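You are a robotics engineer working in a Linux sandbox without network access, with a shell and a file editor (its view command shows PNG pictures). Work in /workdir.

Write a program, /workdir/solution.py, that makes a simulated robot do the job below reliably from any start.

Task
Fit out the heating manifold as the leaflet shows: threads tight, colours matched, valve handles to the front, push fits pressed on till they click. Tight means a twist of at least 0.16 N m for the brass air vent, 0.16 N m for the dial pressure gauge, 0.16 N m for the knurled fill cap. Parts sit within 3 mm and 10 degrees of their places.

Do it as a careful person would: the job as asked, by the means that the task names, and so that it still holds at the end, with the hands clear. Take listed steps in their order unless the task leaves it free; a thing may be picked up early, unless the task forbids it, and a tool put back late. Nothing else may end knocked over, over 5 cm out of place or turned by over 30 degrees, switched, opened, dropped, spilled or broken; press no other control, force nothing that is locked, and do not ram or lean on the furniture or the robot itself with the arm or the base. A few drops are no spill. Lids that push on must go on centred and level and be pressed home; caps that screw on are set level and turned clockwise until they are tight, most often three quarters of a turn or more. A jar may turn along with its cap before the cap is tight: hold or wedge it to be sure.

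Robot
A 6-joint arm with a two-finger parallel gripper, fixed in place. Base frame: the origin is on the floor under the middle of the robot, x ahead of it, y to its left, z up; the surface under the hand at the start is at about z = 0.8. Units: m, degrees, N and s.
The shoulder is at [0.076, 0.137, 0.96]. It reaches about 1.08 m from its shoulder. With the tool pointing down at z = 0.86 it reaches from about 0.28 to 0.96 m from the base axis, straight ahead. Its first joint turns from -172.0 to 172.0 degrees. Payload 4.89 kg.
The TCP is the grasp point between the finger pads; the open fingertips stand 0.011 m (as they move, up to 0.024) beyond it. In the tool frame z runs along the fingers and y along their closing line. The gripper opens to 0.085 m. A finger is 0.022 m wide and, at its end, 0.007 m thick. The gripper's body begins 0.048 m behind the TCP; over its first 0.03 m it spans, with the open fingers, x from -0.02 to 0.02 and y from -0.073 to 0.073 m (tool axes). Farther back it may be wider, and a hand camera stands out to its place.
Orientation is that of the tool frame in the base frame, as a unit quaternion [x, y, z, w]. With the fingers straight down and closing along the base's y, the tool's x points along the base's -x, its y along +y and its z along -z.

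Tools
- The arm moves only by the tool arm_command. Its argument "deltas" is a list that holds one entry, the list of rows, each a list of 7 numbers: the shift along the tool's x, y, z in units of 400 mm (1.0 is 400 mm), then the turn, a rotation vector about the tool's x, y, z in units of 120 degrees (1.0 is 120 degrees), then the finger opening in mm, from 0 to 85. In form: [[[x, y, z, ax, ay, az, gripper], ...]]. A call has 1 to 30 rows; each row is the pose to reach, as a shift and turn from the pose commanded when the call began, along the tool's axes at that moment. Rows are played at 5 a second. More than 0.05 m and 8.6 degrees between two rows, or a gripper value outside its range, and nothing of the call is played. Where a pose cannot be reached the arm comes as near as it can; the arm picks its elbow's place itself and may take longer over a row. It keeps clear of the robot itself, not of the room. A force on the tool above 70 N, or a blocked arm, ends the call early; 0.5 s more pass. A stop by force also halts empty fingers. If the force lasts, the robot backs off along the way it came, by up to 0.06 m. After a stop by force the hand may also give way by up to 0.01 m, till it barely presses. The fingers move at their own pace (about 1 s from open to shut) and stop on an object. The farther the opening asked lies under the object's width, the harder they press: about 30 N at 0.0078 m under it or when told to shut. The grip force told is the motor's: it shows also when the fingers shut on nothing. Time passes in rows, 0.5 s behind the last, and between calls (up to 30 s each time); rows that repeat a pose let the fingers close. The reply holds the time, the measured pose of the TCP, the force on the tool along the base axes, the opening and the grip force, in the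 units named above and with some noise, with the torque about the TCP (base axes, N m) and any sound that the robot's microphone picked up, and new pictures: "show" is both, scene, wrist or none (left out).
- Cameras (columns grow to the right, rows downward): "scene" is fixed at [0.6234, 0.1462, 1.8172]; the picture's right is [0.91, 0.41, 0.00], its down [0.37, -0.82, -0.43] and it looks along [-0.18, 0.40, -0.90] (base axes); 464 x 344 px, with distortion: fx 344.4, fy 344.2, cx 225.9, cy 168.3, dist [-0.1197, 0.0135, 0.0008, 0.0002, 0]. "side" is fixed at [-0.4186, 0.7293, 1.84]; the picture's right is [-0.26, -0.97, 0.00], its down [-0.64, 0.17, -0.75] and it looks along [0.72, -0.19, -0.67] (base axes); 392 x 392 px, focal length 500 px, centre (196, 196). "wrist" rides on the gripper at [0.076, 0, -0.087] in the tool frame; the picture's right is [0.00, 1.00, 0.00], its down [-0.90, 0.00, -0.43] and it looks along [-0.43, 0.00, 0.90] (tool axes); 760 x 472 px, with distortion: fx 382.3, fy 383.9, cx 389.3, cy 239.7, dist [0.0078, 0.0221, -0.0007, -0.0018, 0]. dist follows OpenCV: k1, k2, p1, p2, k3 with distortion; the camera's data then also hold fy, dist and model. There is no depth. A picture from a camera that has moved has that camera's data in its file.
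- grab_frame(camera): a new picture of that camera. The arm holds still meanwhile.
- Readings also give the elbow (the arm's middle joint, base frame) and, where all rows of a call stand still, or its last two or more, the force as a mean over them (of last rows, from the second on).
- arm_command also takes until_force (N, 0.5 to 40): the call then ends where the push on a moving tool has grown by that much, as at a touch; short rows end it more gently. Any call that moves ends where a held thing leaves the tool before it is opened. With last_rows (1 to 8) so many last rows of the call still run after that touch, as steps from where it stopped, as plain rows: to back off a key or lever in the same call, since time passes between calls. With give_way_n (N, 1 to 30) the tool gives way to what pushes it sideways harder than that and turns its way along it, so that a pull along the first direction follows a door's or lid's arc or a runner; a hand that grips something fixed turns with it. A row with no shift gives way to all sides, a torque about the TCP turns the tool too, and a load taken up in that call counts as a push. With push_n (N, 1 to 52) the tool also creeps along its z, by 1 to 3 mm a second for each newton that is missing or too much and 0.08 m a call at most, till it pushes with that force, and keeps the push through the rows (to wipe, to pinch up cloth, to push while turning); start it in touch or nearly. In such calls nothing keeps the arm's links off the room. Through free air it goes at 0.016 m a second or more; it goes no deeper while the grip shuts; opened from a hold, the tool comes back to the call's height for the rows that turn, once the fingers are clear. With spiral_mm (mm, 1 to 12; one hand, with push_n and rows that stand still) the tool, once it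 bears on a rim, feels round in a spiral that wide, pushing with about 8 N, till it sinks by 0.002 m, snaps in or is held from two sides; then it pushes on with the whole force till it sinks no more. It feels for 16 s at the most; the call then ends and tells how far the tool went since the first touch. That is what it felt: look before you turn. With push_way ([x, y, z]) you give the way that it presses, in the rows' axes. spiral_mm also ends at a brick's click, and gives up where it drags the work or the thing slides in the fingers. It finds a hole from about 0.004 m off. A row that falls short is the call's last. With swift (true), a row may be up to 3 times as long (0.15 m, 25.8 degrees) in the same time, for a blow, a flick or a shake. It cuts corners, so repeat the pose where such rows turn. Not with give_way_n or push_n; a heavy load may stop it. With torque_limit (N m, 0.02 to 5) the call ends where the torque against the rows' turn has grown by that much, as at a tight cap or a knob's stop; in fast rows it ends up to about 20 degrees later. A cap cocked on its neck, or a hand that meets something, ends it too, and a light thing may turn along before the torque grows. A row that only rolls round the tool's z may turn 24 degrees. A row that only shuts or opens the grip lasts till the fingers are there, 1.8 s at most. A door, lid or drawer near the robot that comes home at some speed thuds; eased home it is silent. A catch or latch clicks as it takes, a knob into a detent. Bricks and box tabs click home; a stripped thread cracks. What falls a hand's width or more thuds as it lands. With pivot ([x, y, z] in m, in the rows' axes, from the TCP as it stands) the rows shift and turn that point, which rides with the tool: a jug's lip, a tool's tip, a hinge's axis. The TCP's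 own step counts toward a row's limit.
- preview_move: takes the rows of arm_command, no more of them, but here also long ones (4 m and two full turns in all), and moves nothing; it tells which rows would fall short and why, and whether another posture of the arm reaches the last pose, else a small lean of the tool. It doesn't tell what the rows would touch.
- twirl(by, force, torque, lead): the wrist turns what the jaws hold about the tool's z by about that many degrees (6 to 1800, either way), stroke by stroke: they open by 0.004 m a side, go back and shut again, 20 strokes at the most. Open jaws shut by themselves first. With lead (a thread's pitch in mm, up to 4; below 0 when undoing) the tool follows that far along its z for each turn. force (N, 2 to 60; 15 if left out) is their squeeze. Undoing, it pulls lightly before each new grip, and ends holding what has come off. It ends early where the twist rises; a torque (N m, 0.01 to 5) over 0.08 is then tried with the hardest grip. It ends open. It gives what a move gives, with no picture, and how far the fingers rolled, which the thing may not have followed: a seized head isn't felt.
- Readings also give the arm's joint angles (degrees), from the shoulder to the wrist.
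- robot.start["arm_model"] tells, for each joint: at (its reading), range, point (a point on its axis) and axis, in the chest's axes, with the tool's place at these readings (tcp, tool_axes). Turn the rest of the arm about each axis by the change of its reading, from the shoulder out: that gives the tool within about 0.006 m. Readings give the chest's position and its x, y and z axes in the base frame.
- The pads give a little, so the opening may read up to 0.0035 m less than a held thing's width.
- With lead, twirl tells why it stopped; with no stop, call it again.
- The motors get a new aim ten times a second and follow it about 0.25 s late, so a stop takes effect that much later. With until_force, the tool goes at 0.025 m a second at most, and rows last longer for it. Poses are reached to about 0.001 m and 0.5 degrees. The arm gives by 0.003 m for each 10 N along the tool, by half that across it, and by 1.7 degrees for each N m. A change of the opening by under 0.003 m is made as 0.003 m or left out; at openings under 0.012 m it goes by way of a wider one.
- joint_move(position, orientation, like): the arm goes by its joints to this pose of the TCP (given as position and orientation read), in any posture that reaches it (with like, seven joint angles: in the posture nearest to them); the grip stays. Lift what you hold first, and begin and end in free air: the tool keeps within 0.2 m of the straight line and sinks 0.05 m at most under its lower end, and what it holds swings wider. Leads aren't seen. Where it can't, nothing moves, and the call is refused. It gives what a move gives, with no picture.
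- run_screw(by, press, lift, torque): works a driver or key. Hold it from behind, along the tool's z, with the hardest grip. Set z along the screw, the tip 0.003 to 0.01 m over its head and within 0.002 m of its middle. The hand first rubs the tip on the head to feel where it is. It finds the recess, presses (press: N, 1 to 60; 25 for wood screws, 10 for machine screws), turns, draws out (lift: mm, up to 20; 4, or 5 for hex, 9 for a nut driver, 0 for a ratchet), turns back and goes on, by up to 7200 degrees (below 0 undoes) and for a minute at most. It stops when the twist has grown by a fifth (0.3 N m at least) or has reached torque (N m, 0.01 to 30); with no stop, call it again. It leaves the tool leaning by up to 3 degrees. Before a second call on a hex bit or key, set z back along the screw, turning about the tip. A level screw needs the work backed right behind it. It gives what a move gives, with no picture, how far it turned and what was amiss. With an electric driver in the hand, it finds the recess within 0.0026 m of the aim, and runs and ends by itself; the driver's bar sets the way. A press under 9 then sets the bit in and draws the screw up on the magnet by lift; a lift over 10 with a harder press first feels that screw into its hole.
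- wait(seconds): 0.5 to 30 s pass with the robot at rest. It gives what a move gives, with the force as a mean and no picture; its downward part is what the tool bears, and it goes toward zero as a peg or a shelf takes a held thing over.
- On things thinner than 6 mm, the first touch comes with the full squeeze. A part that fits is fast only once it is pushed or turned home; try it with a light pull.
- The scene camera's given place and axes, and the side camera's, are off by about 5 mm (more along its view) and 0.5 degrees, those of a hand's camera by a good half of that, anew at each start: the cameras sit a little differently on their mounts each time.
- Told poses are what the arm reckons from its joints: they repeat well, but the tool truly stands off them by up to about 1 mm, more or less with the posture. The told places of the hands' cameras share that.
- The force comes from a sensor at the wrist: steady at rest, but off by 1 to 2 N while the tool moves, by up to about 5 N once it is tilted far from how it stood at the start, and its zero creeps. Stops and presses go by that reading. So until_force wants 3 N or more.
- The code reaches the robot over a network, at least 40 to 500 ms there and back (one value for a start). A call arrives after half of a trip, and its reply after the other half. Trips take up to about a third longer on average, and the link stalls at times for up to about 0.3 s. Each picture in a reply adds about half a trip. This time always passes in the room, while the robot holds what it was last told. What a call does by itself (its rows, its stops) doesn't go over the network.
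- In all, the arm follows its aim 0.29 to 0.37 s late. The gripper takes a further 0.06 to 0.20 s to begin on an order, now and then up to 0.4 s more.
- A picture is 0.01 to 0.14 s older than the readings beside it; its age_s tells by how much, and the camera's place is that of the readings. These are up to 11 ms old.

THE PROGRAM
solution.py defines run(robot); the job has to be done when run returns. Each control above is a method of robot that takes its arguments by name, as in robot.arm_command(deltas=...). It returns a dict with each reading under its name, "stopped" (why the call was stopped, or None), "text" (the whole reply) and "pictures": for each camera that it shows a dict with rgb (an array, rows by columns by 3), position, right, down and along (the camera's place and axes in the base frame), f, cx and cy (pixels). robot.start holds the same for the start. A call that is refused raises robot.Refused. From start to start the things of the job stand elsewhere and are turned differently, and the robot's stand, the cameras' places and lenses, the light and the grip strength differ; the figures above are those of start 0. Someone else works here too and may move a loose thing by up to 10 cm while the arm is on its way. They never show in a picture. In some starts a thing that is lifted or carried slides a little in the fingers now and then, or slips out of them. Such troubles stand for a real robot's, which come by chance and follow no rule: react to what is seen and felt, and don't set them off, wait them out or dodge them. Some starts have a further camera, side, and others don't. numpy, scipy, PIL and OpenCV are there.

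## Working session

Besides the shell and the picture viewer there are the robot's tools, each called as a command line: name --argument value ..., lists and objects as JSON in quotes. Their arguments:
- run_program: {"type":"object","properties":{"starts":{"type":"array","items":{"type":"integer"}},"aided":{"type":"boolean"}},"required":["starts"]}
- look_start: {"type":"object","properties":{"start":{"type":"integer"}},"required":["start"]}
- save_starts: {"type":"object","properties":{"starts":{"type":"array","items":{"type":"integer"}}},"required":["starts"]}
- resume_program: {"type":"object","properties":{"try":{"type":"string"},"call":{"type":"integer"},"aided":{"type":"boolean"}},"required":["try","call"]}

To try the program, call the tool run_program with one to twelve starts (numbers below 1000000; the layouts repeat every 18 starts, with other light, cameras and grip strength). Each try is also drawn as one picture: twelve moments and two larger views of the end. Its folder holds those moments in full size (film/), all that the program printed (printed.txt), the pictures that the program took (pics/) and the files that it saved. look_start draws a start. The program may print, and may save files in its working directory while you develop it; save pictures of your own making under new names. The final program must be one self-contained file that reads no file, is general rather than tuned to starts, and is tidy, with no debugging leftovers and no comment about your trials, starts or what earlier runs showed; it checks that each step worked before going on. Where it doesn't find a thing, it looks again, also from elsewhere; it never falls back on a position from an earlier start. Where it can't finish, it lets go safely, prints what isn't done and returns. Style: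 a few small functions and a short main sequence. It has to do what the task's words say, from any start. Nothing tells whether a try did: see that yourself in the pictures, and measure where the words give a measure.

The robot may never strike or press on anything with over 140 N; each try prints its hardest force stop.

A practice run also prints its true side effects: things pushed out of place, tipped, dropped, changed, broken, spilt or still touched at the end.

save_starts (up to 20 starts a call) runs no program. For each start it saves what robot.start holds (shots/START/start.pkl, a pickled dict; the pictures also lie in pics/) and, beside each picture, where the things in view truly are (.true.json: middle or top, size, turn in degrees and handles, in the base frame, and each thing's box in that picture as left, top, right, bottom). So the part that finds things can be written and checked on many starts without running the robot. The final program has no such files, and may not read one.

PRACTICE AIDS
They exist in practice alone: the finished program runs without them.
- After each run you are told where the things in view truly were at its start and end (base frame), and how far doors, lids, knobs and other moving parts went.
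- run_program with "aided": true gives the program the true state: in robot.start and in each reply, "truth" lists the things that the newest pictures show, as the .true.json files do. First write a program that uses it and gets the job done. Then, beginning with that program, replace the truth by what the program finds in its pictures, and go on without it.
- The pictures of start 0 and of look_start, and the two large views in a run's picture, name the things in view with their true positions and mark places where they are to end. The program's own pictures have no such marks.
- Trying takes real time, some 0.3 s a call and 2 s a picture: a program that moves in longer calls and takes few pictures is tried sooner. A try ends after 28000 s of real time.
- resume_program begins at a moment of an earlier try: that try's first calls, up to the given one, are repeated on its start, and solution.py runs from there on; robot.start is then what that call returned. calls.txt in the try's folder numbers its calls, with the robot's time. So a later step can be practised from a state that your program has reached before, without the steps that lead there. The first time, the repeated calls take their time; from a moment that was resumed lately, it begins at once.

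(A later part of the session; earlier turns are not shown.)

```bash
cd /workdir/dev/src; cat 00_head* 10_arm* 20_view* 30_manifold*
```

```text
"""Fit out a heating manifold: screw in vent, gauge and fill cap, then press on valves, tails and caps.

Poses are 4 x 4 matrices in the base frame, often stacked. The manifold's frame lies on its base plate, x along the
ports and y away from the labels. A part's frame lies in the middle of its foot, z along its axis.
"""
from dataclasses import dataclass
from functools import cached_property
from typing import NamedTuple

import cv2
import numpy as np
from scipy.optimize import least_squares
from scipy.spatial import cKDTree
from scipy.spatial.transform import Rotation

MM = 0.001
X, Y, Z = np.eye(3)


class Trouble(Exception):
    """A step did not work out."""


# ---------------------------------------------------------------- geometry

def norm(v):
    return np.linalg.norm(v, axis=-1)


def unit(v):
    return v / np.maximum(norm(v), 1e-12)[..., None]


def dot(a, b):
    return (a * b).sum(-1)


def wrapped(degrees):
    return (degrees + 180) % 360 - 180


def angle(a, b):
    return np.degrees(np.arccos(np.clip(dot(unit(a), unit(b)), -1, 1)))


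def frame(origin, x=X, z=Z):
    """The pose at origin with this z axis and its x axis as near to x as can be."""
    origin, x, z = np.broadcast_arrays(origin, x, unit(z))
    y = unit(np.cross(z, x))
    pose = np.zeros(origin.shape[:-1] + (4, 4))
    pose[..., :3, :] = np.stack([np.cross(y, z), y, z, origin], -1)
    pose[..., 3, 3] = 1
    return pose


def shift(vector):
    return frame(np.asarray(vector, float))


def turn(axis, degrees):
    return step(np.concatenate(np.broadcast_arrays(0 * X, np.radians(degrees)[..., None] * axis), -1))


def step(six):
    """The pose for a shift and a rotation vector."""
    pose = shift(six[..., :3])
    pose[..., :3, :3] = Rotation.from_rotvec(six[..., 3:].reshape(-1, 3)).as_matrix().reshape(six.shape[:-1] + (3, 3))
    return pose


def step_between(a, b):
    between = np.linalg.inv(a) @ b
    return np.r_[between[:3, 3], Rotation.from_matrix(between[:3, :3]).as_rotvec()]


def place(pose, points):
    return points @ np.swapaxes(pose[..., :3, :3], -1, -2) + pose[..., None, :3, 3]


def local(pose, points):
    return (points - pose[..., None, :3, 3]) @ pose[..., :3, :3]


def origin(pose):
    return pose[..., :3, 3]


def axis(pose, index=2):
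    return pose[..., :3, index]


def heading(pose):
    return np.degrees(np.arctan2(pose[..., 1, 0], pose[..., 0, 0]))


def grid(*ranges):
    return np.stack(np.meshgrid(*ranges, indexing="ij"), -1).reshape(-1, len(ranges)).astype(float)


def around(count):
    """Unit vectors all round the z axis."""
    return axis(turn(Z, np.arange(count) * 360 / count), 0)


DOWN = frame(0 * X, Y * -1, -Z)  # fingers down, camera on the front side


# ---------------------------------------------------------------- the arm's shape

UPPER_ARM, FOREARM, SIDE_STEP, WRIST, HAND = 0.425, 0.392, 0.134, 0.100, 0.242
JOINT_LIMITS = np.array([[-165, -90, 14, -60, 22, -168], [165, 105, 150, 250, 158, 168]])


def joints_for(base, tool):
    """The joint angles for tool poses, elbow up; NaN where a pose is out of comfortable reach."""
    wrist = origin(tool) - HAND * axis(tool) - base
    with np.errstate(invalid="ignore"):
        pan = np.arctan2(wrist[..., 1], wrist[..., 0]) - np.arcsin(SIDE_STEP / norm(wrist[..., :2]))
        ahead = np.stack([np.cos(pan), np.sin(pan), 0 * pan], -1)
        side = np.cross(Z, ahead)
        link = unit(np.cross(axis(tool), side))
        out, up = dot(wrist - WRIST * link, ahead), (wrist - WRIST * link)[..., 2]
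        elbow = np.arccos((out ** 2 + up ** 2 - UPPER_ARM ** 2 - FOREARM ** 2) / (2 * UPPER_ARM * FOREARM))
        lift = np.arctan2(out, up) - np.arctan2(FOREARM * np.sin(elbow), UPPER_ARM + FOREARM * np.cos(elbow))
        pitch = lift + elbow + np.arctan2(link[..., 2], dot(link, ahead))
        swing = np.arccos(np.clip(dot(axis(tool), side), -1, 1))
        roll = np.arctan2(dot(link, axis(tool, 1)), -dot(link, axis(tool, 0)))
    joints = np.degrees(np.stack([pan, lift, elbow, pitch, swing, roll], -1))
    within = ((joints >= JOINT_LIMITS[0]) & (joints <= JOINT_LIMITS[1])).all(-1)
    return np.where(within[..., None], joints, np.nan)


def links_at(base, joints):
    """The poses of the elbow, the two wrist joints and the tool."""
    pan, lift, elbow, pitch, swing, roll = np.moveaxis(joints, -1, 0)
    at_elbow = shift(base) @ turn(Z, pan) @ turn(Y, lift) @ shift(UPPER_ARM * Z) @ turn(Y, elbow)
    at_pitch = at_elbow @ shift(FOREARM * Z) @ turn(Y, -pitch)
    at_swing = at_pitch @ shift(WRIST * X + SIDE_STEP * Y) @ turn(X, 90 - swing)
    return at_elbow, at_pitch, at_swing, at_swing @ turn(Y, 180) @ shift(HAND * Z) @ turn(Z, roll)


def tip_length(opening):
    """How far the fingertips stand beyond the TCP."""
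    return np.sqrt(0.0572 ** 2 - (opening / 2 - 0.0049) ** 2) - 0.0325


def hand_balls(opening):
    """Balls (x, y, z, radius) in the tool frame that fill fingers, gripper and camera."""
    finger = [(x, 3.7, -z, 4.2) for x in (-7.5, 0, 7.5) for z in (3.7, 10, 17, 24, 31)]
    finger += [(x, y, -z, 7.5) for x in (-7, 7) for y, z in ((8, 34), (16, 43), (26, 51), (8, 47))]
    finger = np.array(finger) * MM + [0, opening / 2, tip_length(opening), 0]
    knuckle = np.array([(x, y + k * opening / MM, z, 13) for x in (-7, 7)
                        for y, k, z in ((30, 0.36, -45), (42, 0.22, -60), (45, 0.12, -78), (12, 0.3, -55))]) * MM
    body = [(0, 0, z, 41) for z in (-100, -125, -150, -180, -210)]
    camera = [(50, 0, -125, 22), (80, 0, -108, 30)]
    half = np.vstack([finger, knuckle])
    return np.vstack([half, half * [1, -1, 1, 1], np.array(body + camera) * MM])


def arm_balls(base, joints, balls):
    """The centres and radii of the given balls on the tool and of balls along wrist and forearm."""
    at_elbow, at_pitch, at_swing, tool = links_at(base, joints)
    centres = [place(tool, balls[:, :3]), place(at_elbow, np.outer([0.1, 0.17, 0.24, 0.31], Z)),
               place(at_pitch, np.outer([-0.02, 0.04, 0.09, 0.134], Y)), place(at_swing, np.outer([-0.05, 0], X))]
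    return np.concatenate(centres, -2), np.r_[balls[:, 3], np.full(10, 0.058)]


# ---------------------------------------------------------------- pictures

CONTRAST = np.float32([1, 2, 1.5])  # how much a step in each of the three tones counts
MOUNT_SPREAD = np.repeat([3 * MM, 0.006], 3)
COLOURS = ("red", "blue", "yellow")
MATERIALS = {  # how common; mean and spread of the tones, counted from the kit board's; how redness goes with warmth
    "board": (3, (0, 0, 0), (0.22, 0.017, 0.06), 0.46),
    "table": (3, (0.16, -0.08, -0.185), (0.18, 0.011, 0.027), 0.68),
    "brass": (1, (-0.63, 0.14, 0.7), (0.3, 0.035, 0.19), 0.29),
    "copper": (1, (-0.83, 0.46, 0.41), (0.21, 0.07, 0.2), 0.5),
    "steel": (1, (-0.35, -0.095, -0.21), (0.32, 0.04, 0.12), 0.54),
    "white": (1, (0.27, -0.13, -0.217), (0.24, 0.013, 0.036), 0.65),
    "black": (1, (-1.15, -0.09, -0.2), (0.35, 0.033, 0.1), 0.51),
    "red": (1, (-0.98, 0.8, 0), (0.24, 0.14, 0.085), 0.17),
    "blue": (1, (-0.82, -0.41, -0.7), (0.2, 0.05, 0.11), 1.0),
    "yellow": (1, (-0.62, 0.085, 1.0), (0.28, 0.034, 0.35), 0.05),
    "any": (3, (-0.5, 0.05, 0), (0.8, 0.25, 0.5), 0.4)}


class View:
    """A picture with its camera. mount corrects the told camera pose; the hand's balls mark what the hand hides."""

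    def __init__(self, picture, mount=np.eye(4), balance=0.0, tool=None, opening=0.0):
        self.told = frame(np.array(picture["position"]), np.array(picture["right"]), np.array(picture["along"]))
        self.focal = np.array([picture["f"], picture.get("fy", picture["f"])])
        self.centre = np.array([picture["cx"], picture["cy"]])
        self.lens = picture.get("dist", np.zeros(5))
        self.camera, self.tool, self.opening = self.told @ mount, tool, opening
        self.rgb = picture["rgb"]
        self.tones = tones(self.rgb, 0.7) - np.float32(balance)
        self.free = np.zeros(self.rgb.shape[:2], np.uint8)
        self.free[3:-3, 3:-3] = 1
        if tool is not None:
            balls = hand_balls(opening)
            centres = place(tool, balls[:, :3])
            for pixel, depth, radius in zip(self.project(centres), local(self.camera, centres)[:, 2], balls[:, 3]):
                if depth > 0.04:
                    cv2.circle(self.free, np.int32(pixel).tolist(), int(self.focal[0] * radius / depth), 0, -1)

    @cached_property
    def likeness(self):
        """For each material and pixel: by how much the pixel's tones speak for that material, as 40 times a logarithm."""
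        odds, shares = [], np.float32([material[0] for material in MATERIALS.values()])
        for _, mean, spread, slope in MATERIALS.values():
            off = (self.tones - np.float32(mean)) @ np.float32([[1, 0, 0], [0, 1, 0], [0, -slope, 1]] / np.array(spread))
            odds.append((1 + off ** 2 @ np.full(3, 0.1, np.float32)) ** -6.5 / float(np.prod(spread)))
        odds[-1] = np.tensordot(shares / shares.sum(), odds, 1)
        likeness = np.int8(np.log(np.clip(odds / odds[-1], 0.14, 20)) * 40)
        for index, name in enumerate(MATERIALS):
            if name in COLOURS:
                likeness[index] = cv2.dilate(np.int16(likeness[index]), np.ones((3, 3)))
            if name == "steel":
                likeness[index] = np.maximum(likeness[index], -25)
        return likeness

    def evidence(self, pixels, materials):
        """The likeness at the pixels to the materials with these numbers, and whether the pixels show the room."""
        column, row = np.moveaxis(np.int32(pixels + 0.5).clip(0, np.subtract(self.free.shape[::-1], 1)), -1, 0)
        return self.likeness[materials, row, column] / np.float32(40), self.free[row, column]

    def project(self, points):
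        return self.pixels((points - origin(self.camera)) @ self.camera[:3, :3])

    def pixels(self, seen):
        """Where points in the camera's frame show in the picture."""
        x, y = np.moveaxis(np.clip(seen[..., :2] / np.maximum(seen[..., 2:], 1e-6), -1.5, 1.5), -1, 0)
        k1, k2, p1, p2, k3 = self.lens
        r = x * x + y * y
        gain = 1 + r * (k1 + r * (k2 + r * k3)) + 2 * p1 * y + 2 * p2 * x
        return np.stack([x * gain + p2 * r, y * gain + p1 * r], -1) * self.focal + self.centre


def sample(image, pixels):
    """The image's values at pixel positions of any shape; zero outside."""
    flat = np.float32(pixels).reshape(-1, 2)
    rows = np.pad(flat, ((0, 1024 - len(flat) % 1024), (0, 0))).reshape(-1, 1024, 2)
    values = cv2.remap(image, rows, None, cv2.INTER_LINEAR)
    return values.reshape(-1, *image.shape[2:])[:len(flat)].reshape(pixels.shape[:-1] + image.shape[2:])


def tones(rgb, blur):
    """Brightness, redness and warmth on a logarithmic scale, so that shade changes only the first."""
    r, g, b = np.moveaxis(np.log(cv2.GaussianBlur(np.float32(rgb), (0, 0), blur) + 8), -1, 0)
    return np.stack([(r + g + b) / 3, r - g, g - b], -1)


def edges_near(view, points, tangents, reach):
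    """For points of an outline: the edge pixels next to them, the outline's normals there and the edges' strength."""
    pixels = view.project(points)
    along = unit(view.project(points + tangents * 1e-4) - pixels)
    across, offsets = along[:, ::-1] * [1, -1], np.arange(-reach - 0.8, reach + 0.81, 0.2)
    line = pixels[:, None] + across[:, None] * offsets[:, None]
    profile = sum(sample(view.tones, line + k * along[:, None]) for k in (-1, 0, 1)) / 3
    strength, offsets = norm((profile[:, 8:] - profile[:, :-8]) * CONTRAST), offsets[4:-4]
    peaks = (strength >= np.roll(strength, 1, 1)) & (strength >= np.roll(strength, -1, 1))
    peaks[:, [0, -1]] = False
    best = np.argmax(peaks * np.sqrt(strength) * np.exp(-(offsets / reach) ** 2), 1)
    edges = pixels + across * offsets[best, None]
    askew = norm((sample(view.tones, edges + 0.8 * along) - sample(view.tones, edges - 0.8 * along)) * CONTRAST)
    return edges, across, ((peaks * strength)[np.arange(len(best)), best] - 1.5 * askew) * sample(view.free, pixels)


def fit(views, outline, pose, pivot, spread, reaches, mount=None):
    """Moves a model until its outline lies on the edges in the views; with mount, corrects the camera's mount too.

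    spread says how far the model may shift along and turn about the axes of pivot (m, radians). Returns the pose,
    the mount and the share of the outline that lies on edges.
    """
    start, held = np.eye(4) if mount is None else mount, np.linalg.inv(pivot) @ pose
    spread = np.r_[spread, np.zeros(6) if mount is None else MOUNT_SPREAD] + 1e-9
    change, nudges = np.zeros(12), np.vstack([np.zeros(12), 1e-5 * np.eye(12)])
    for reach in reaches:
        trials = change + nudges
        poses, remounts = pivot @ step(trials[:, :6]) @ held, step(-change[6:]) @ step(trials[:, 6:])
        slopes, misses, weights, shown = [], [], [], 0
        for view in views:
            if mount is not None:
                view.camera = view.told @ start @ step(change[6:])
            points, tangents = outline(local(poses[0], origin(view.camera)[None])[0])
            shown += sample(view.free, view.project(place(poses[0], points))).sum()
            edge, across, strength = edges_near(view, place(poses[0], points), tangents @ poses[0, :3, :3].T, reach)
            miss = dot(view.pixels(local(view.camera @ remounts, place(poses, points))) - edge, across)
            slopes.append((miss[1:] - miss[0]).T / 1e-5 * spread)
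            misses.append(miss[0])
            weights.append(np.clip((strength - 0.01) / 0.08, 0, 1))
        slopes, misses, weights = map(np.concatenate, (slopes, misses, weights))
        move = np.zeros(12)
        for _ in range(4):
            trust = weights / (1 + ((misses + slopes @ move) / max(0.5, reach / 4)) ** 2) ** 2 / max(1, reach / 2) ** 2
            move = -np.linalg.solve(slopes.T * trust @ slopes + np.eye(12), slopes.T * trust @ misses + change / spread)
        change = change + move * spread
    support = (weights * (abs(misses + slopes @ move) < 0.8)).sum() / max(shown, 20)
    return pivot @ step(change[:6]) @ held, start @ step(change[6:]), support


# ---------------------------------------------------------------- the manifold

TABLE, BOARD = -15.5 * MM, -6.5 * MM  # heights in the manifold's frame
PORTS = (np.arange(6) - 2.5) * 58 * MM
LABEL_Y, LABEL_HALF = -36 * MM, np.array([20, 9]) * MM
LABEL_COLOURS = [(125, 118, 108)] + [(135, 55, 50), (60, 80, 115), (120, 90, 20)] + [(125, 118, 108)] * 2
PLATE_COLOUR = (45, 43, 42)
BOSS, STUB = np.array([(62.9, 12), (62.9, 6.8)]) * MM, np.array([(76, 7.5), (56.9, 12.3)]) * MM  # (height, radius)
RIMS = [BOSS, STUB, STUB, STUB, BOSS, np.array([(67.5, 5.8)]) * MM]


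def label_strip(pixel):
    """The row of labels as it looks from above."""
    x, y = np.meshgrid(np.arange(-0.174, 0.1741, pixel), np.arange(-0.012, 0.0121, pixel))
    strip = np.full(x.shape + (3,), PLATE_COLOUR, np.float32)
    for port, colour in zip(PORTS, LABEL_COLOURS):
        strip[(abs(x - port) < LABEL_HALF[0]) & (abs(y) < LABEL_HALF[1])] = colour
    return tones(strip, 0.7)


def match_labels(view, middle, reach, yaws, pixel):
    """The best match of the label strip within reach of middle: its score and the manifold's pose."""
    strip, steps = label_strip(pixel) * CONTRAST, np.arange(-reach - 0.18, reach + 0.18, pixel)
    picture = tones(view.rgb, 1.1) * CONTRAST
    flat = np.stack(np.broadcast_arrays(steps, steps[abs(steps) < reach + 0.02, None], 0), -1)
    best = (-1, None)
    for yaw in yaws:
        plane = shift(middle) @ turn(Z, yaw)
        scores = cv2.matchTemplate(sample(picture, view.project(place(plane, flat))), strip, cv2.TM_CCOEFF_NORMED)
        _, score, _, (column, row) = cv2.minMaxLoc(scores)
        if score > best[0]:
            found = flat[row + len(strip) // 2, column + strip.shape[1] // 2]
            best = (score, plane @ shift(found - LABEL_Y * Y))
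    return best


def spot_manifold(view, height):
    """Searches a whole picture for the manifold: the score and its pose."""
    eye, along = origin(view.camera), axis(view.camera)
    middle = eye + along * (height - eye[2]) / min(along[2], -0.3)
    score, pose = match_labels(view, middle, 0.5, np.arange(0, 360, 4.0), 4 * MM)
    return match_labels(view, origin(pose @ shift(LABEL_Y * Y)), 0.02, heading(pose) + np.arange(-4, 4.1, 0.5), 2 * MM)


def manifold_outline(eye):
    """Points and tangents on the labels' borders and on the rims of the ports."""
    x, y = np.linspace(-0.85, 0.85, 8), np.linspace(-0.7, 0.7, 4)
    border = np.vstack([grid(x, [-1, 1], [0]), grid([-1, 1], y, [0])]) * [*LABEL_HALF, 0] + LABEL_Y * Y
    sides = np.repeat([X, Y], [16, 8], 0)
    points, tangents = [], []
    for port, rims in zip(PORTS, RIMS):
        hidden = border[:, 1] + (eye[1] - border[:, 1]) * 0.05 / eye[2] > -0.017
        points.append(border[~hidden] + port * X)
        tangents.append(sides[~hidden])
        for height, radius in rims:
            points.append(around(20) * radius + [port, 0, height])
            tangents.append(np.cross(Z, around(20)))
    return np.vstack(points), np.vstack(tangents)


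def calibrate(views, rough):
    """The manifold's pose and the correction of the hand camera's mount, from views at different angles."""
    ends, spread = grid(PORTS[[0, 5]], [LABEL_Y], [0]), np.array([0.02, 0.02, 0.01, 1e-9, 1e-9, 0.05])
    matches = [match_labels(view, origin(rough @ shift(LABEL_Y * Y)), 0.035, heading(rough) + np.arange(-2, 2.1, 0.5),
                            1.5 * MM) for view in views]
    seen = [(view, view.project(place(pose, ends))) for view, (score, pose) in zip(views, matches) if score > 0.62]
    if len(seen) < 4:
        raise Trouble("the manifold's labels were not seen well enough")

    def misses(change):
        points, mount = place(rough @ step(change[:6] * spread), ends), step(change[6:] * MOUNT_SPREAD)
        return np.r_[np.ravel([view.pixels(local(view.told @ mount, points)) - at for view, at in seen]), change]

    change = least_squares(misses, np.zeros(12), loss="soft_l1").x
    pose = rough @ step(change[:6] * spread)
    return fit(views, manifold_outline, pose, pose, spread, [4, 3, 3, 2, 2], step(change[6:] * MOUNT_SPREAD))[:2]


def manifold_skin():
    """Points on the manifold's body, ports and base plate, and on the corner blocks of its cradle."""
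    along, block = np.arange(-0.178, 0.18, 0.004), np.linspace(0, 0.04, 14)
    points = [grid(along, np.linspace(-0.016, 0.016, 9), [0.0525]), grid(along, [-0.016, 0.016], [0.025, 0.035, 0.045]),
              grid(along, np.linspace(-0.05, 0.05, 21), [0]),
              grid(np.r_[0.151 + block, -0.151 - block], np.r_[0.019 + block, -0.019 - block], [0.002])]
    for port, rims in zip(PORTS, RIMS):
        points += [around(16) * radius + [port, 0, height] for height, radius in rims]
    return np.vstack(points)
```

```bash
cd /workdir/dev/src; cat 40_parts* 45_find* 50_cloud*
```

```text
# ---------------------------------------------------------------- the parts

class Shape:
    """A turned part. Its profile runs from foot to top: height and radius in mm, and the material that follows.

    telling names the materials to search for, hold the heights between which the fingers may take it, and sure
    the quality from which a fit is believed. A valve's handle is a box, given by its middle and half its size.
    """

    def __init__(self, profile, telling, hold, sure, handle=None, sunk=-1.0):
        self.profile, self.handle, self.sunk = np.array([row[:2] for row in profile]) * MM, handle, sunk
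        self.length, self.radius = self.profile.max(0)
        self.middle, self.hold, self.sure = self.length / 2 * Z, np.array(hold) * MM, sure
        spots = []
        for start, end, row in zip(self.profile, self.profile[1:], profile):
            count = int(norm(end - start) / 0.0025) + 1
            spots += [(*start + (end - start) * (k + 0.5) / count, *unit(end - start), norm(end - start) / count, row[2])
                      for k in range(count)]
        *columns, materials = zip(*spots)
        self.spots = np.array(columns)  # height, radius, slope along z and outward, length
        height, radius, rise, spread, length = self.spots
        area = np.cumsum(radius * length)
        picks = np.searchsorted(area, np.linspace(0, area[-1], 242)[1:-1])
        outward = axis(turn(Z, np.arange(len(picks)) * 137.5), 0)
        self.skin = outward * radius[picks, None] + np.outer(height[picks], Z)
        self.normals = outward * rise[picks, None] - np.outer(spread[picks], Z)
        materials = np.array(materials)[picks].tolist()
        if handle is not None:
            faces = np.repeat([X, -X, Y, -Y], 12, 0)
            across = np.tile(grid([0], [0], np.linspace(-0.9, 0.9, 12)), (4, 1))
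            self.skin = np.vstack([self.skin, handle[0] + handle[1] * (faces + across)])
            self.normals, materials = np.vstack([self.normals, faces]), materials + [telling[0]] * len(faces)
        self.materials = np.array([list(MATERIALS).index(name) for name in materials])
        self.telling = [list(MATERIALS).index(name) for name in telling]
        self.patches = np.float32([np.equal(materials, name) for name in sorted(set(materials) - {"any"})]).T

    def contains(self, points, margin):
        """Whether points lie in the part when that is made so much thicker."""
        height, radii = points[..., 2], self.profile[1:-1]
        inside = norm(points[..., :2]) < np.interp(height, *radii.T) + margin
        inside &= abs(height - self.length / 2) < self.length / 2 + margin
        if self.handle is not None:
            inside |= (abs(points - self.handle[0]) < self.handle[1] + margin).all(-1)
        return inside

    def outline(self, eye, whole=False):
        """Points and tangents on the rims and the silhouette that show from the eye."""
        rims = self.profile[1:-1]
        points = [(around(24) * rims[:, 1, None, None] + Z * rims[:, 0, None, None]).reshape(-1, 3)]
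        tangents = [np.tile(np.cross(Z, around(24)), (len(rims), 1))]
        height, radius, rise, spread, _ = self.spots[:, self.spots[2] > 0.3]
        cosine = (radius + spread / rise * (eye[2] - height)) / max(norm(eye[:2]), 1e-6)
        for side in (1, -1):
            bearing = np.arctan2(eye[1], eye[0]) + side * np.arccos(np.clip(cosine, -1, 1))
            outward = np.stack([np.cos(bearing), np.sin(bearing), 0 * bearing], -1)
            points.append((outward * radius[:, None] + np.outer(height, Z))[abs(cosine) < 1])
            tangents.append((outward * spread[:, None] + np.outer(rise, Z))[abs(cosine) < 1])
        if self.handle is not None:
            for index, count in ((1, 3), (2, 10)):
                ranges = [np.linspace(-0.7, 0.7, count) if k == index else (-1, 1) for k in range(3)]
                points.append(self.handle[0] + self.handle[1] * grid(*ranges))
                tangents.append(np.tile(np.eye(3)[index], (4 * count, 1)))
        points, tangents = np.vstack(points), np.vstack(tangents)
        rays = points + unit(eye - points) * np.array([1, 2, 4, 7, 11, 16, 23, 32])[:, None, None] * MM
        shown = ~self.contains(rays, -0.15 * MM).any(0) & ((points[:, 2] > self.sunk) | whole)
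        return points[shown], tangents[shown]


def valve(colour):
    return Shape([(0, 0, "any"), (0, 8.3, "steel"), (0, 12.7, "steel"), (3, 13.2, colour), (10, 13.2, "steel"),
                  (23, 11.3, "steel"), (24.5, 13, "steel"), (35.5, 13, "steel"), (37, 11.3, "steel"),
                  (50, 13.2, colour), (57, 13.2, "steel"), (60, 12.7, "steel"), (60, 8.3, "any"), (60, 0, "")],
                 [colour, "steel"], (0, 60), 0.85, np.array([[22.7, 0, 30], [2.3, 6, 15.7]]) * MM)


def tail(colour):
    return Shape([(0, 0, "any"), (0, 7.5, "any"), (35, 7.5, colour), (65, 7.5, "copper"), (90, 7.5, "copper"),
                  (90, 6.4, "any"), (90, 0, "")], [colour, "copper"], (50, 90), 1.1, sunk=0.037)


VENT = Shape([(0, 0, "brass"), (0, 5.8, "brass"), (10, 5.8, "brass"), (10, 10.3, "brass"), (18, 10.3, "brass"),
              (22, 15.8, "brass"), (55, 15.8, "brass"), (59.5, 4.7, "black"), (67, 4.7, "black"), (67, 0, "")],
             ["brass"], (22, 55), 0.85)
GAUGE = Shape([(0, 0, "brass"), (0, 5.8, "brass"), (10, 5.8, "brass"), (10, 9.3, "brass"), (24, 9.3, "black"),
               (24, 21.8, "black"), (43, 21.8, "black"), (44, 20.4, "white"), (44, 0, "")],
              ["black", "white"], (24, 43), 0.72)
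FILL_CAP = Shape([(0, 0, "black"), (0, 5.5, "brass"), (0, 13.2, "brass"), (15, 13.2, "brass"), (17, 11.3, "brass"),
                  (17, 0, "")], ["brass"], (1, 15), 1.15)
CAP = Shape([(0, 0, "any"), (0, 8.3, "white"), (0, 11.8, "white"), (2, 12.4, "any"), (5.5, 12.4, "white"),
             (22.5, 12.4, "white"), (26, 9.7, "white"), (26, 0, "")], ["white"], (2, 23), 1.33)


@dataclass(eq=False)
class Part:
    """One part of the job. Its foot meets the port at the height entry, slips in to ready and is home at seat.

    quality tells how well it was seen at its pose, hidden that it does not show from where the hand sets out for it.
    """
    name: str
    shape: Shape
    port: int
    entry: float
    ready: float
    seat: float
    threaded: bool = False
    pose: np.ndarray = None
    quality: float = 0.0
    hidden: bool = False
    in_port: bool = False
    fast: bool = False
    done: bool = False


def leaflet():
    """The parts in the order of the leaflet's steps."""
    colours = list(enumerate(["red", "blue", "yellow"], 1))
    return ([Part("air vent", VENT, 0, 0.0629, 0.0585, 0.0535, True),
             Part("pressure gauge", GAUGE, 4, 0.0629, 0.0585, 0.0535, True),
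             Part("fill cap", FILL_CAP, 5, 0.0675, 0.0615, 0.0565, True)]
            + [Part(f"{colour} valve", valve(colour), port, 0.076, 0.064, 0.0575) for port, colour in colours]
            + [Part(f"{colour} tail", tail(colour), port, 0.1175, 0.0985, 0.0975) for port, colour in colours]
            + [Part(f"cap on the {colour} tail", CAP, port, 0.1875, 0.169, 0.1675) for port, colour in colours])


# ---------------------------------------------------------------- finding parts

RANDOM = np.random.default_rng(0)
UPRIGHT = turn(Z, np.zeros(5))


def toppled(shape):
    """The other stances that the part may rest in: lying, leaning and, if it is squat, upside down."""
    stances = np.concatenate([turn(around(16), 90), turn(around(8), 55), turn(around(6), 27), turn(X[None], 180)])
    return stances if shape.length < 3 * shape.radius else stances[:-1]


def board_tone(views, bench):
    points = place(bench, grid(np.linspace(-0.32, 0.32, 33), np.linspace(-0.17, -0.07, 11), [BOARD]))
    pixels = [view.project(points) for view in views]
    return np.median(np.vstack([sample(view.tones, at)[sample(view.free, at) > 0]
                                for view, at in zip(views, pixels)]), 0)


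def floor_under(bench, points, margin=0.0):
    """The height of the manifold's plate, the board or the table under the points."""
    x, y, _ = np.moveaxis(local(bench, points), -1, 0)
    on_plate = (abs(x) < 0.175 + margin) & (abs(y) < 0.05 + margin)
    on_board = (abs(x) < 0.33 + margin) & (abs(y + 0.035) < 0.14 + margin)
    return origin(bench)[2] + np.where(on_plate, 0, np.where(on_board, BOARD, TABLE))


def in_manifold(bench, points):
    at = local(bench, points)
    return (abs(at[..., 0]) < 0.18) & (abs(at[..., 1]) < 0.02)


def grounded(bench, shape, poses):
    """The poses, raised or lowered until the part rests on the bench."""
    skin = place(poses, shape.skin[::2])
    return shift((floor_under(bench, skin, -0.003) - skin[..., 2]).max(-1)[..., None] * Z) @ poses


def colour_score(views, shape, poses):
    """How well the colours in the views suit the part at each pose: its own on it, and others just round it."""
    sizes = shape.patches.sum(0)
    sums = np.zeros((4,) + poses.shape[:-2] + sizes.shape)
    for index, view in enumerate(views):
        some, seen = slice(index % 2, None, 2), np.linalg.inv(view.camera) @ poses
        points, normals = place(seen, shape.skin[some]), shape.normals[some] @ np.swapaxes(seen[..., :3, :3], -1, -2)
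        facing = -dot(unit(points), normals)
        front, rim = (facing > 0.25) * facing, abs(facing) < 0.25
        likeness, free = view.evidence(view.pixels(points + normals * rim[..., None] * 0.003), shape.materials[some])
        sums += np.stack([front * free * likeness, front * (0.3 + 0.7 * free),
                          rim * free * np.maximum(likeness, 0), rim * free]) @ shape.patches[some]
    on, off = sums[::2] / (sums[1::2] + 0.01 * len(views) * sizes)
    return (on - 0.6 * off) @ (sizes ** 0.5 / (sizes ** 0.5).sum())


def bare_share(views, shape, pose):
    """The share of the part's surroundings in the views that is bare board or table."""
    points, normals, bare, shown = place(pose, shape.skin), shape.normals @ pose[:3, :3].T, 0, 1
    for view in views:
        rim = abs(dot(unit(points - origin(view.camera)), normals)) < 0.25
        likeness, free = view.evidence(view.project(points[rim] + 0.003 * normals[rim]), np.array([[0], [1]]))
        bare, shown = bare + (free * (likeness.max(0) > 0)).sum(), shown + free.sum()
    return bare / shown


def ring_contrast(views, pose):
    """How much darker a cap is at the grey ring by its foot than just above and below it, which tells its ends apart."""
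    outward, contrasts = around(36), [0.0]
    rings = place(pose, outward * CAP.radius + np.array([1, 3.7, 9])[:, None, None] * MM * Z)
    for view in views:
        pixels = view.project(rings)
        below, ring, above = sample(view.tones, pixels)[..., 0]
        shown = dot(unit(origin(view.camera) - rings[1]), outward @ pose[:3, :3].T) * sample(view.free, pixels[1]) > 0.2
        contrasts += np.clip(np.minimum(above, below + 0.15) - ring, -0.1, 0.3)[shown].tolist()
    return np.mean(contrasts)


def twisted(views, shape, pose):
    """A valve's pose, turned about its axis to where the long edges and the colour of its handle show best."""
    (middle, half), poses, scores = shape.handle, pose @ turn(Z, np.arange(360)), 0
    line = middle + np.outer(np.linspace(-0.8, 0.8, 9), half[2] * Z)
    for view in views:
        sight = unit((local(poses, origin(view.camera)[None]) - line) * [1, 1, 0])
        outward = np.array([np.cross(sight, Z), np.cross(Z, sight)])
        edges = line + np.sign(outward) * (half[1] - half[0]) * Y + half[0] * outward
        shown = (dot(edges, sight) > 0) | (abs(dot(edges, outward)) > shape.radius)
        deep, inner, outer = (view.project(place(poses, edges + k * MM * outward)) for k in (-1.5, -1, 1))
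        likeness, free = view.evidence(deep, shape.telling[0])
        contrast = norm((sample(view.tones, inner) - sample(view.tones, outer)) * CONTRAST)
        scores = scores + (shown * free * contrast / (contrast + 0.3) * np.maximum(likeness + 1, 0)).sum((0, -1))
    return poses[np.argmax(scores)]


def seeds(views, bench, shape, count):
    """The places on the bench where the part's telling colours stand out most."""
    flat = grid(np.arange(-0.55, 0.55, 0.004), np.arange(-0.45, 0.3, 0.004), [0]).reshape(275, -1, 3)
    found, size = [], np.sqrt(shape.radius * shape.length / 2) / 0.008
    for height in BOARD + np.array([shape.radius, shape.length * 0.6]):
        points, total, seen = place(bench, flat + height * Z), 0, 1.0
        for view in views:
            likeness, free = view.evidence(view.project(points), np.array(shape.telling)[:, None, None])
            total, seen = total + free * np.maximum([likeness[0], likeness.max(0)], -0.5), seen + free
        means = np.where(in_manifold(bench, points), -0.5, total / seen)
        contrast = sum(cv2.GaussianBlur(mean, (0, 0), size) - cv2.GaussianBlur(mean, (0, 0), 3 * size) for mean in means)
        peaks = (contrast == cv2.dilate(contrast, np.ones((7, 7)))) & (contrast > 0)
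        found += zip(contrast[peaks], points[peaks])
    places = []
    for _, point in sorted(found, key=lambda peak: -peak[0]):
        if all(norm((point - other)[:2]) > 0.02 for other in places):
            places.append(point)
    return places[:count]


def guesses_near(views, bench, shape, seed, stances):
    """For each stance the part's best pose near the seed, by colour alone, best first. The best of many are varied."""
    count, sway = 40 if shape.handle is None else 160, 0.1 * (stances is not UPRIGHT)
    scatter = RANDOM.normal(0, 0.3 * shape.length, (len(stances), count, 3)) * RANDOM.random((count, 1)) ** 0.5
    middles = shift(seed + scatter) @ stances[:, None] @ turn(Z, RANDOM.uniform(0, 360, count))
    for spread in (1, 0.8, 0.6, 0.4, 0.3, 0.2, 0):
        poses = grounded(bench, shape, middles @ shift(-shape.middle))
        scores = colour_score(views, shape, poses) - 5 * in_manifold(bench, place(poses, shape.skin[::8])).mean(-1)
        best = np.take_along_axis(poses, np.argsort(-scores)[:, :2, None, None], 1)
        changes = RANDOM.normal(0, spread, (len(stances), 2, 10, 6)) * [0.005, 0.005, 0.005, sway, sway, 0.6]
        changes[:, :, 0] = 0
        middles = (best[:, :, None] @ shift(shape.middle) @ step(changes)).reshape(len(stances), -1, 4, 4)
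    scores = scores.max(1)
    return scores.max(), best[np.argsort(-scores)[:6], 0]


def settle(views, shape, guesses, reaches=(4, 3, 2, 2)):
    """Fits the part's outline to the views from each guess. Returns the best fit's quality and pose."""
    spread, results = [0.005, 0.005, 0.005, 0.15, 0.15, 0 if shape.handle is None else 0.3], []
    for guess in guesses:
        pose, _, support = fit(views, shape.outline, guess, guess @ shift(shape.middle), spread, reaches)
        quality = support + 0.3 * colour_score(views, shape, pose) + 0.5 * bare_share(views, shape, pose)
        results.append((quality + (1.5 * ring_contrast(views, pose) if shape is CAP else 0), pose))
    quality, pose = max(results, key=lambda result: result[0])
    return quality, pose if shape.handle is None else twisted(views, shape, pose)


def best_views(views, point, count=6):
    """The views that show the point from nearest by and with the most of what lies round it."""
    def worth(view):
        return sample(view.free, view.project(point + 0.025 * around(8))).mean() ** 2 / norm(origin(view.camera) - point)

    return sorted((view for view in views if sample(view.free, view.project(point))), key=worth)[::-1][:count]


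def middle_of(shape, pose):
    return origin(pose @ shift(shape.middle))


def swung(shape, pose, turns):
    """The pose after these turns about the part's middle."""
    return pose @ shift(shape.middle) @ turns @ shift(-shape.middle)


# ---------------------------------------------------------------- what stands in the way

class DepthMap:
    """Depths from two views, in a camera at the first one whose rows run along the line between them."""
    FOCAL, SIZE = 380.0, np.array([800, 500])

    def __init__(self, first, second):
        base = origin(second.camera) - origin(first.camera)
        along = axis(first.camera) + axis(second.camera)
        self.camera = frame(origin(first.camera), base, along - unit(base) * dot(along, unit(base)))
        rays = np.dstack([*(np.indices(self.SIZE[::-1])[::-1] - self.SIZE[::-1, None, None][::-1] / 2) / self.FOCAL,
                          np.ones(self.SIZE[::-1])]) @ self.camera[:3, :3].T
        pixels = [view.project(origin(view.camera) + rays) for view in (first, second)]
        nearest = 16 * int(self.FOCAL * norm(base) / 0.16 / 16 + 1)
        left, right = (np.pad(sample(view.rgb, at), ((0, 0), (nearest, 0), (0, 0)))
                       for view, at in zip((first, second), pixels))
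        matcher = cv2.StereoSGBM_create(0, nearest, 5, P1=300, P2=2400, disp12MaxDiff=1, preFilterCap=31,
                                        uniquenessRatio=12, speckleWindowSize=30, speckleRange=1)
        disparity = matcher.compute(left, right)[:, nearest:] / 16
        self.depth = self.FOCAL * norm(base) / np.maximum(disparity, 1)
        points = origin(self.camera) + rays * self.depth[..., None]
        good = (disparity > 8) & (sample(first.free, pixels[0]) * sample(second.free, second.project(points)) > 0)
        self.depth, self.points = np.float32(self.depth * good), thinned(points[good], 0.003)

    def compare(self, points):
        """Which points this map confirms, and which it sees through."""
        seen = local(self.camera, points)
        pixels = np.round(seen[:, :2] / np.maximum(seen[:, 2:], 0.01) * self.FOCAL + self.SIZE / 2)
        depth = sample(self.depth, pixels)
        return abs(depth - seen[:, 2]) < 0.02 * seen[:, 2] ** 2, depth - seen[:, 2] > 0.03 * seen[:, 2] ** 2


def thinned(points, cell):
    return points[np.unique(np.int64(points // cell) @ [1 << 24, 1 << 12, 1], return_index=True)[1]]


def point_cloud(views, bench):
    """Points on whatever stands on the bench, as far as several pairs of views agree on them."""
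    maps = [DepthMap(a, b) for a, b in zip(views, views[1:]) if 0.03 < norm(origin(a.camera) - origin(b.camera)) < 0.2]
    points = np.vstack([depths.points for depths in maps])
    points = points[(points[:, 2] > floor_under(bench, points, 0.005) + 0.007) & (norm(points - origin(bench)) < 0.75)]
    points = thinned(points, 0.003)
    confirmed, refuted = np.sum([depths.compare(points) for depths in maps], 0)
    low = points[:, 2] < floor_under(bench, points) + 0.02
    return points[confirmed >= 2 + low * (1 + 2 * refuted) + ~low * refuted // 3]


class Room:
    """What the arm must keep clear of: the bench top and a cloud of points on the things that stand on it."""

    def __init__(self, bench, points):
        self.bench, self.fine, self.coarse = bench, cKDTree(points), cKDTree(thinned(points, 0.01))

    def gaps(self, centres, radii):
        """How far each set of balls stays from the things (up to 0.03), and from the bench top."""
        things, radii = 0.03, 1.12 * radii
        for tree, some in ((self.fine, radii < 0.015), (self.coarse, radii >= 0.015)):
            distances = tree.query(centres[..., some, :], distance_upper_bound=radii[some].max() + 0.03)[0]
            things = np.minimum(things, (distances - radii[some]).min(-1))
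        return things, (centres[..., 2] - radii - floor_under(self.bench, centres, 0.004)).min(-1)
```

```bash
cd /workdir/dev/src; cat 60_motion* 70_plan*
```

```text
# ---------------------------------------------------------------- moving

CAMERA_AT, CAMERA_ALONG = np.array([0.076, 0, -0.087]), unit(np.array([-0.43, 0, 0.90]))
NO_BALLS = np.zeros((0, 4))


class Route(NamedTuple):
    way: np.ndarray
    gaps: np.ndarray
    risks: np.ndarray

    def cost(self):
        return len(self.way) + self.risks.sum()


class Arm:
    """The robot's calls, in terms of poses."""

    def __init__(self, robot):
        self.robot, self.reply = robot, robot.start
        self.base = np.add(robot.start["chest position"], robot.start["arm_model"]["point"][0])
        self.opening = min(self.width, 85 * MM)
        self.mount, self.balance = np.eye(4), 0.0
        self.held, self.load, self.heard = None, NO_BALLS, ""

    @property
    def pose(self):
        pose = shift(self.reply["position"])
        pose[:3, :3] = Rotation.from_quat(self.reply["orientation"]).as_matrix()
        return pose

    @property
    def joints(self):
        return np.delete(self.reply["joint angles"], 2)

    @property
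    def width(self):
        return self.reply["gripper_width"]

    def carry(self, shape, held):
        """Notes the pose of the part in the hand, in the tool's frame; None if the hand is empty."""
        self.held, self.load = held, NO_BALLS
        if held is not None:
            self.load = np.c_[place(held, np.outer(np.linspace(0.2, 0.85, 4), shape.length * Z)), np.full(4, shape.radius)]

    def rows(self, steps, **options):
        """Plays shifts and turns, given in the tool's axes."""
        scale = np.repeat([1 / 0.4, 3 / (2 * np.pi)], 3)
        rows = [[*(six * scale).tolist(), round(float(self.opening) / MM, 2)] for six in steps]
        return self.note(self.robot.arm_command(deltas=[rows], **options))

    def note(self, reply):
        self.reply, self.heard = reply, self.heard + str(reply.get("heard", ""))
        return reply

    def hold(self, count=2, **options):
        return self.rows(np.zeros((count, 6)), **options)

    def grip(self, opening):
        if opening != self.opening:
            self.opening = opening
            self.hold(2)

    def twirl(self, **options):
        self.note(self.robot.twirl(**options))
        self.opening = min(self.width, 85 * MM)
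        return self.reply

    def follow(self, poses, **options):
        """Goes through the poses; tells whether it came to the end of them."""
        for first in range(0, len(poses), 30):
            if self.rows([step_between(self.pose, pose) for pose in poses[first:first + 30]], **options)["stopped"]:
                return False
        return True

    def move(self, goal, pace=0.02, **options):
        """Goes straight to the goal, so many metres a row."""
        way = step_between(self.pose, goal)
        count = int(max(norm(way[:3]) / pace, norm(way[3:]) / np.radians(6))) + 1
        return self.follow(self.pose @ step(np.outer(np.arange(1, count + 1) / count, way)), **options)

    def look(self):
        return View(self.hold(1, show="wrist")["pictures"]["wrist"], self.mount, self.balance, self.pose, self.width)

    def gaps(self, room, joints, opening=None):
        balls = hand_balls(self.width if opening is None else opening)
        return room.gaps(*arm_balls(self.base, joints, np.vstack([balls, self.load])))

    def withdrawn(self, joints, back, height, inward):
        """The joints after drawing back along the tool, then up to a height and toward the base, as reach allows."""
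        pose = links_at(self.base, joints)[3] @ shift(-back * Z)
        outward = unit((origin(pose) - self.base) * [1, 1, 0])
        moves = max(height - pose[2, 3], 0) * Z - np.outer(inward + np.arange(0, 0.3, 0.02), outward)
        return next((one for one in joints_for(self.base, shift(moves) @ pose) if np.isfinite(one[0])), joints)

    def ways(self, start, end, level):
        """Ways from joints to joints as lists of stops, from the straight one to long detours."""
        yield [start, end]
        for back, inward in ((0, 0), (0, 0.14), (0.1, 0), (0.1, 0.14)):
            for height in level + np.arange(0.1, 0.41, 0.06):
                out, home = ([joints, self.withdrawn(joints, back, 0, 0), self.withdrawn(joints, back, height, 0),
                              self.withdrawn(joints, back, height, inward)] for joints in (start, end))
                yield out + home[::-1]

    def spaced(self, stops, paces):
        """Joint angles from stop to stop, so many metres apart along the tool's way as paces say."""
        fine = np.vstack([np.linspace(a, b, max(600 // len(stops), 8)) for a, b in zip(stops, stops[1:])])
        poses = links_at(self.base, fine)[3]
        turns = Rotation.from_matrix((np.linalg.inv(poses[:-1]) @ poses[1:])[:, :3, :3]).magnitude()
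        lengths = np.maximum(norm(np.diff(origin(poses), axis=0)), turns * 0.32)
        paces = np.interp(np.linspace(0, 1, len(lengths)), np.linspace(0, 1, len(paces)), paces)
        effort = np.r_[0, np.cumsum(lengths / paces)]
        marks = np.linspace(0, effort[-1], int(effort[-1]) + 2)
        return np.stack([np.interp(marks, effort, angles) for angles in fine.T], -1)

    def rated(self, room, stops):
        """The way through the stops, with its gaps to the things in the room and the risk that it runs at each step."""
        way = self.spaced(stops, [0.015])
        gaps = np.minimum(*self.gaps(room, way))
        along = 0.015 * np.minimum(np.arange(len(way)), np.arange(len(way))[::-1])
        wanted = np.minimum(0.025, min(gaps[0], gaps[-1]) + 0.25 * along)
        return Route(way, gaps, 3e5 * np.maximum(wanted - gaps, 0) ** 2)

    def route(self, room, end):
        """The best of several ways over and round the things in the room, bent aside where it still comes near them."""
        routes = []
        for stops in self.ways(self.joints, end, origin(room.bench)[2]):
            routes.append(self.rated(room, stops))
            if routes[-1].risks.sum() < 1:
                break
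        best = min(routes, key=Route.cost)
        for _ in range(300):
            if best.risks.sum() < 10:
                break
            last, width = len(best.way) - 1, RANDOM.integers(2, 10)
            middle = RANDOM.choice(last + 1, p=best.risks / best.risks.sum())
            bump = np.interp(np.arange(last + 1), [max(middle - width, 0), middle, min(middle + width, last)], [0, 1, 0])
            bent = best.way + np.outer(bump, RANDOM.normal(0, 0.4 * width, 6) * [0.4, 0.5, 0.8, 1, 1, 1.5])
            bent[1:-1] = bent[1:-1].clip(*JOINT_LIMITS)
            best = min(best, self.rated(room, bent), key=Route.cost)
        return best

    def travel(self, room, goal):
        """Goes to the goal by a clear way, slowly near things."""
        end = joints_for(self.base, goal)
        if np.isnan(end[0]):
            raise Trouble("a pose is out of reach")
        way, gaps, _ = self.route(room, end)
        if self.held is None and gaps.min() < min(gaps[0], gaps[-1], 0) - 3 * MM:
            raise Trouble("there is no clear way")
        options = {"until_force": 8} if gaps.min() < 2 * MM else {}
        if not self.follow(links_at(self.base, self.spaced(way, np.clip(gaps * 1.5, 0.012, 0.04))[1:])[3], **options):
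            raise Trouble("the arm was stopped on its way")
        if norm(step_between(self.pose, goal) * np.repeat([1, 0.1], 3)) > 0.008:
            raise Trouble("the arm did not get to its goal")

    def visit(self, room, target, distance, yaw=0, lean=0, opening=85 * MM):
        """Takes a picture of the target, from nearer the base or farther away if the place asked for is no good."""
        wish = (shift(target - origin(room.bench)) @ room.bench @ turn(Z, yaw) @ DOWN @ turn(Y, lean))
        across = unit(np.cross(target - self.base, Z))
        tips, extras = grid(np.arange(0, 46, 5), np.arange(0, 0.21, 0.04)).T
        poses = (shift(target) @ turn(across, tips) @ shift(-target) @ wish
                 @ shift(-CAMERA_AT - np.outer(distance + extras, CAMERA_ALONG)))
        joints = joints_for(self.base, poses)
        for index in np.argsort(tips + 400 * extras):
            if np.isfinite(joints[index, 0]) and min(self.gaps(room, joints[index], 85 * MM)) > 0.02:
                self.travel(room, poses[index])
                self.grip(opening)
                return [self.look()]
        return []


# ---------------------------------------------------------------- choosing a grasp

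AZIMUTHS = turn(Z, np.arange(0, 360, 15))
SPARE, SQUEEZE = 9 * MM, 10 * MM  # how much wider than a part the fingers open, and how much narrower they shut
APPROACH, LIFT, HOVER = 0.06, 0.045, 0.03


def grasps_on(shape, offset=0.0):
    """Tool poses in the part's frame, by kind of hold and by azimuth from offset on, and how poor a hold each gives."""
    tip, line = tip_length(2 * shape.radius), np.arange(*shape.hold, MM)
    heights = np.arange(line[-1] + 0.003, line[0] - 0.004, -0.004)
    leans, heights, bites = grid(np.arange(-135, 136, 15), heights, np.array([0.35, 0.65]) * shape.radius).T
    holds = shift(np.outer(heights, Z)) @ frame(0 * X, X, -Z) @ turn(Y, leans) @ shift(np.outer(bites - tip, Z))
    x, _, z = np.moveaxis(local(holds, np.outer(line, Z)), -1, 0)
    on_pads = (abs(x) < 0.011) & (z < tip) & (z > tip - 0.037)
    contact = np.maximum(on_pads.sum(-1), 1)
    lever = abs(on_pads @ line / contact - shape.length / 2)
    costs = (15 + 300 * lever) / contact + abs(leans) / 45 + (leans != 0) * 0.005 / bites
    grasps = turn(Z, offset) @ AZIMUTHS @ holds[contact > 6, None]
    x, y, z = np.moveaxis(local(grasps, shape.skin), -1, 0)
    in_the_way = ((abs(x) < 0.014) & (z < tip + 1.5 * MM) & (abs(y) > shape.radius + MM)) | (z < -0.035)
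    return grasps, np.where(in_the_way.any(-1), np.inf, costs[contact > 6, None])


def lifted(shape, pose, tool):
    """Where the tool takes a part first: up off its peg if it stands, else back the way the fingers came."""
    if abs(axis(pose)[2]) > 0.9:
        return shift((LIFT + max(shape.sunk, 0)) * Z) @ tool
    return shift(0.005 * Z) @ tool @ shift(-APPROACH * Z)


def path_costs(arm, room, paths, opening, wanted=True):
    """How risky each path of tool poses is; infinite where it is out of reach, blocked or not wanted."""
    joints = joints_for(arm.base, paths)
    possible, risk = np.isfinite(joints).all((-1, -2)) & wanted, np.zeros(paths.shape[:-3])
    for index in range(paths.shape[-3]):
        if possible.any():
            things, floor = arm.gaps(room, joints[possible][:, index], opening)
            risk[possible] = np.maximum(risk[possible], 8 * np.exp(-things / 0.003) + 2 * np.exp(-floor / 0.002))
            possible[possible] = (things > -1.5 * MM) & (floor > 0.5 * MM)
    stretch = np.exp((JOINT_LIMITS[0] - joints) / 10) + np.exp((joints - JOINT_LIMITS[1]) / 10)
    return np.where(possible, risk + stretch.max(-2).sum(-1), np.inf)


def pick_costs(arm, room, shape, pose, grasps, costs):
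    """The costs of the grasps, with the risk of reaching in and lifting the part from this pose."""
    tools = (pose @ grasps)[..., None, :, :]
    paths = np.concatenate([tools @ shift(np.outer([0, 0.2, 0.5, 1], -APPROACH * Z)), lifted(shape, pose, tools)], -3)
    return costs + path_costs(arm, room, paths, 2 * shape.radius + SPARE, np.isfinite(costs))


def place_costs(arm, room, shape, pose, grasps, rise, wanted):
    """The risk of setting the part down at this pose from so high above it."""
    paths = shift(np.outer([0, 0.5, 1], rise * Z)) @ (pose @ grasps)[..., None, :, :]
    return path_costs(arm, room, paths, 2 * shape.radius + SPARE, wanted)


def best_transfer(arm, room, shape, grasps, picks, goal, rise, spin):
    """The cost, the grasp and the goal of the best way to take a part to a goal, turned about its axis if spin."""
    if not spin:
        costs = picks + place_costs(arm, room, shape, goal, grasps, rise, np.isfinite(picks))
        best = np.unravel_index(np.argmin(costs), costs.shape)
        return costs[best], grasps[best], goal
    places = place_costs(arm, room, shape, goal, grasps, rise, np.isfinite(picks).any(1)[:, None])
    places += angle(axis(goal @ grasps, 0), -axis(room.bench, 1)) / 300
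    costs = picks[:, :, None] + places[:, None]
    hold, taken, put = np.unravel_index(np.argmin(costs), costs.shape)
    return costs[hold, taken, put], grasps[hold, taken], goal @ AZIMUTHS[put] @ np.linalg.inv(AZIMUTHS[taken])
```

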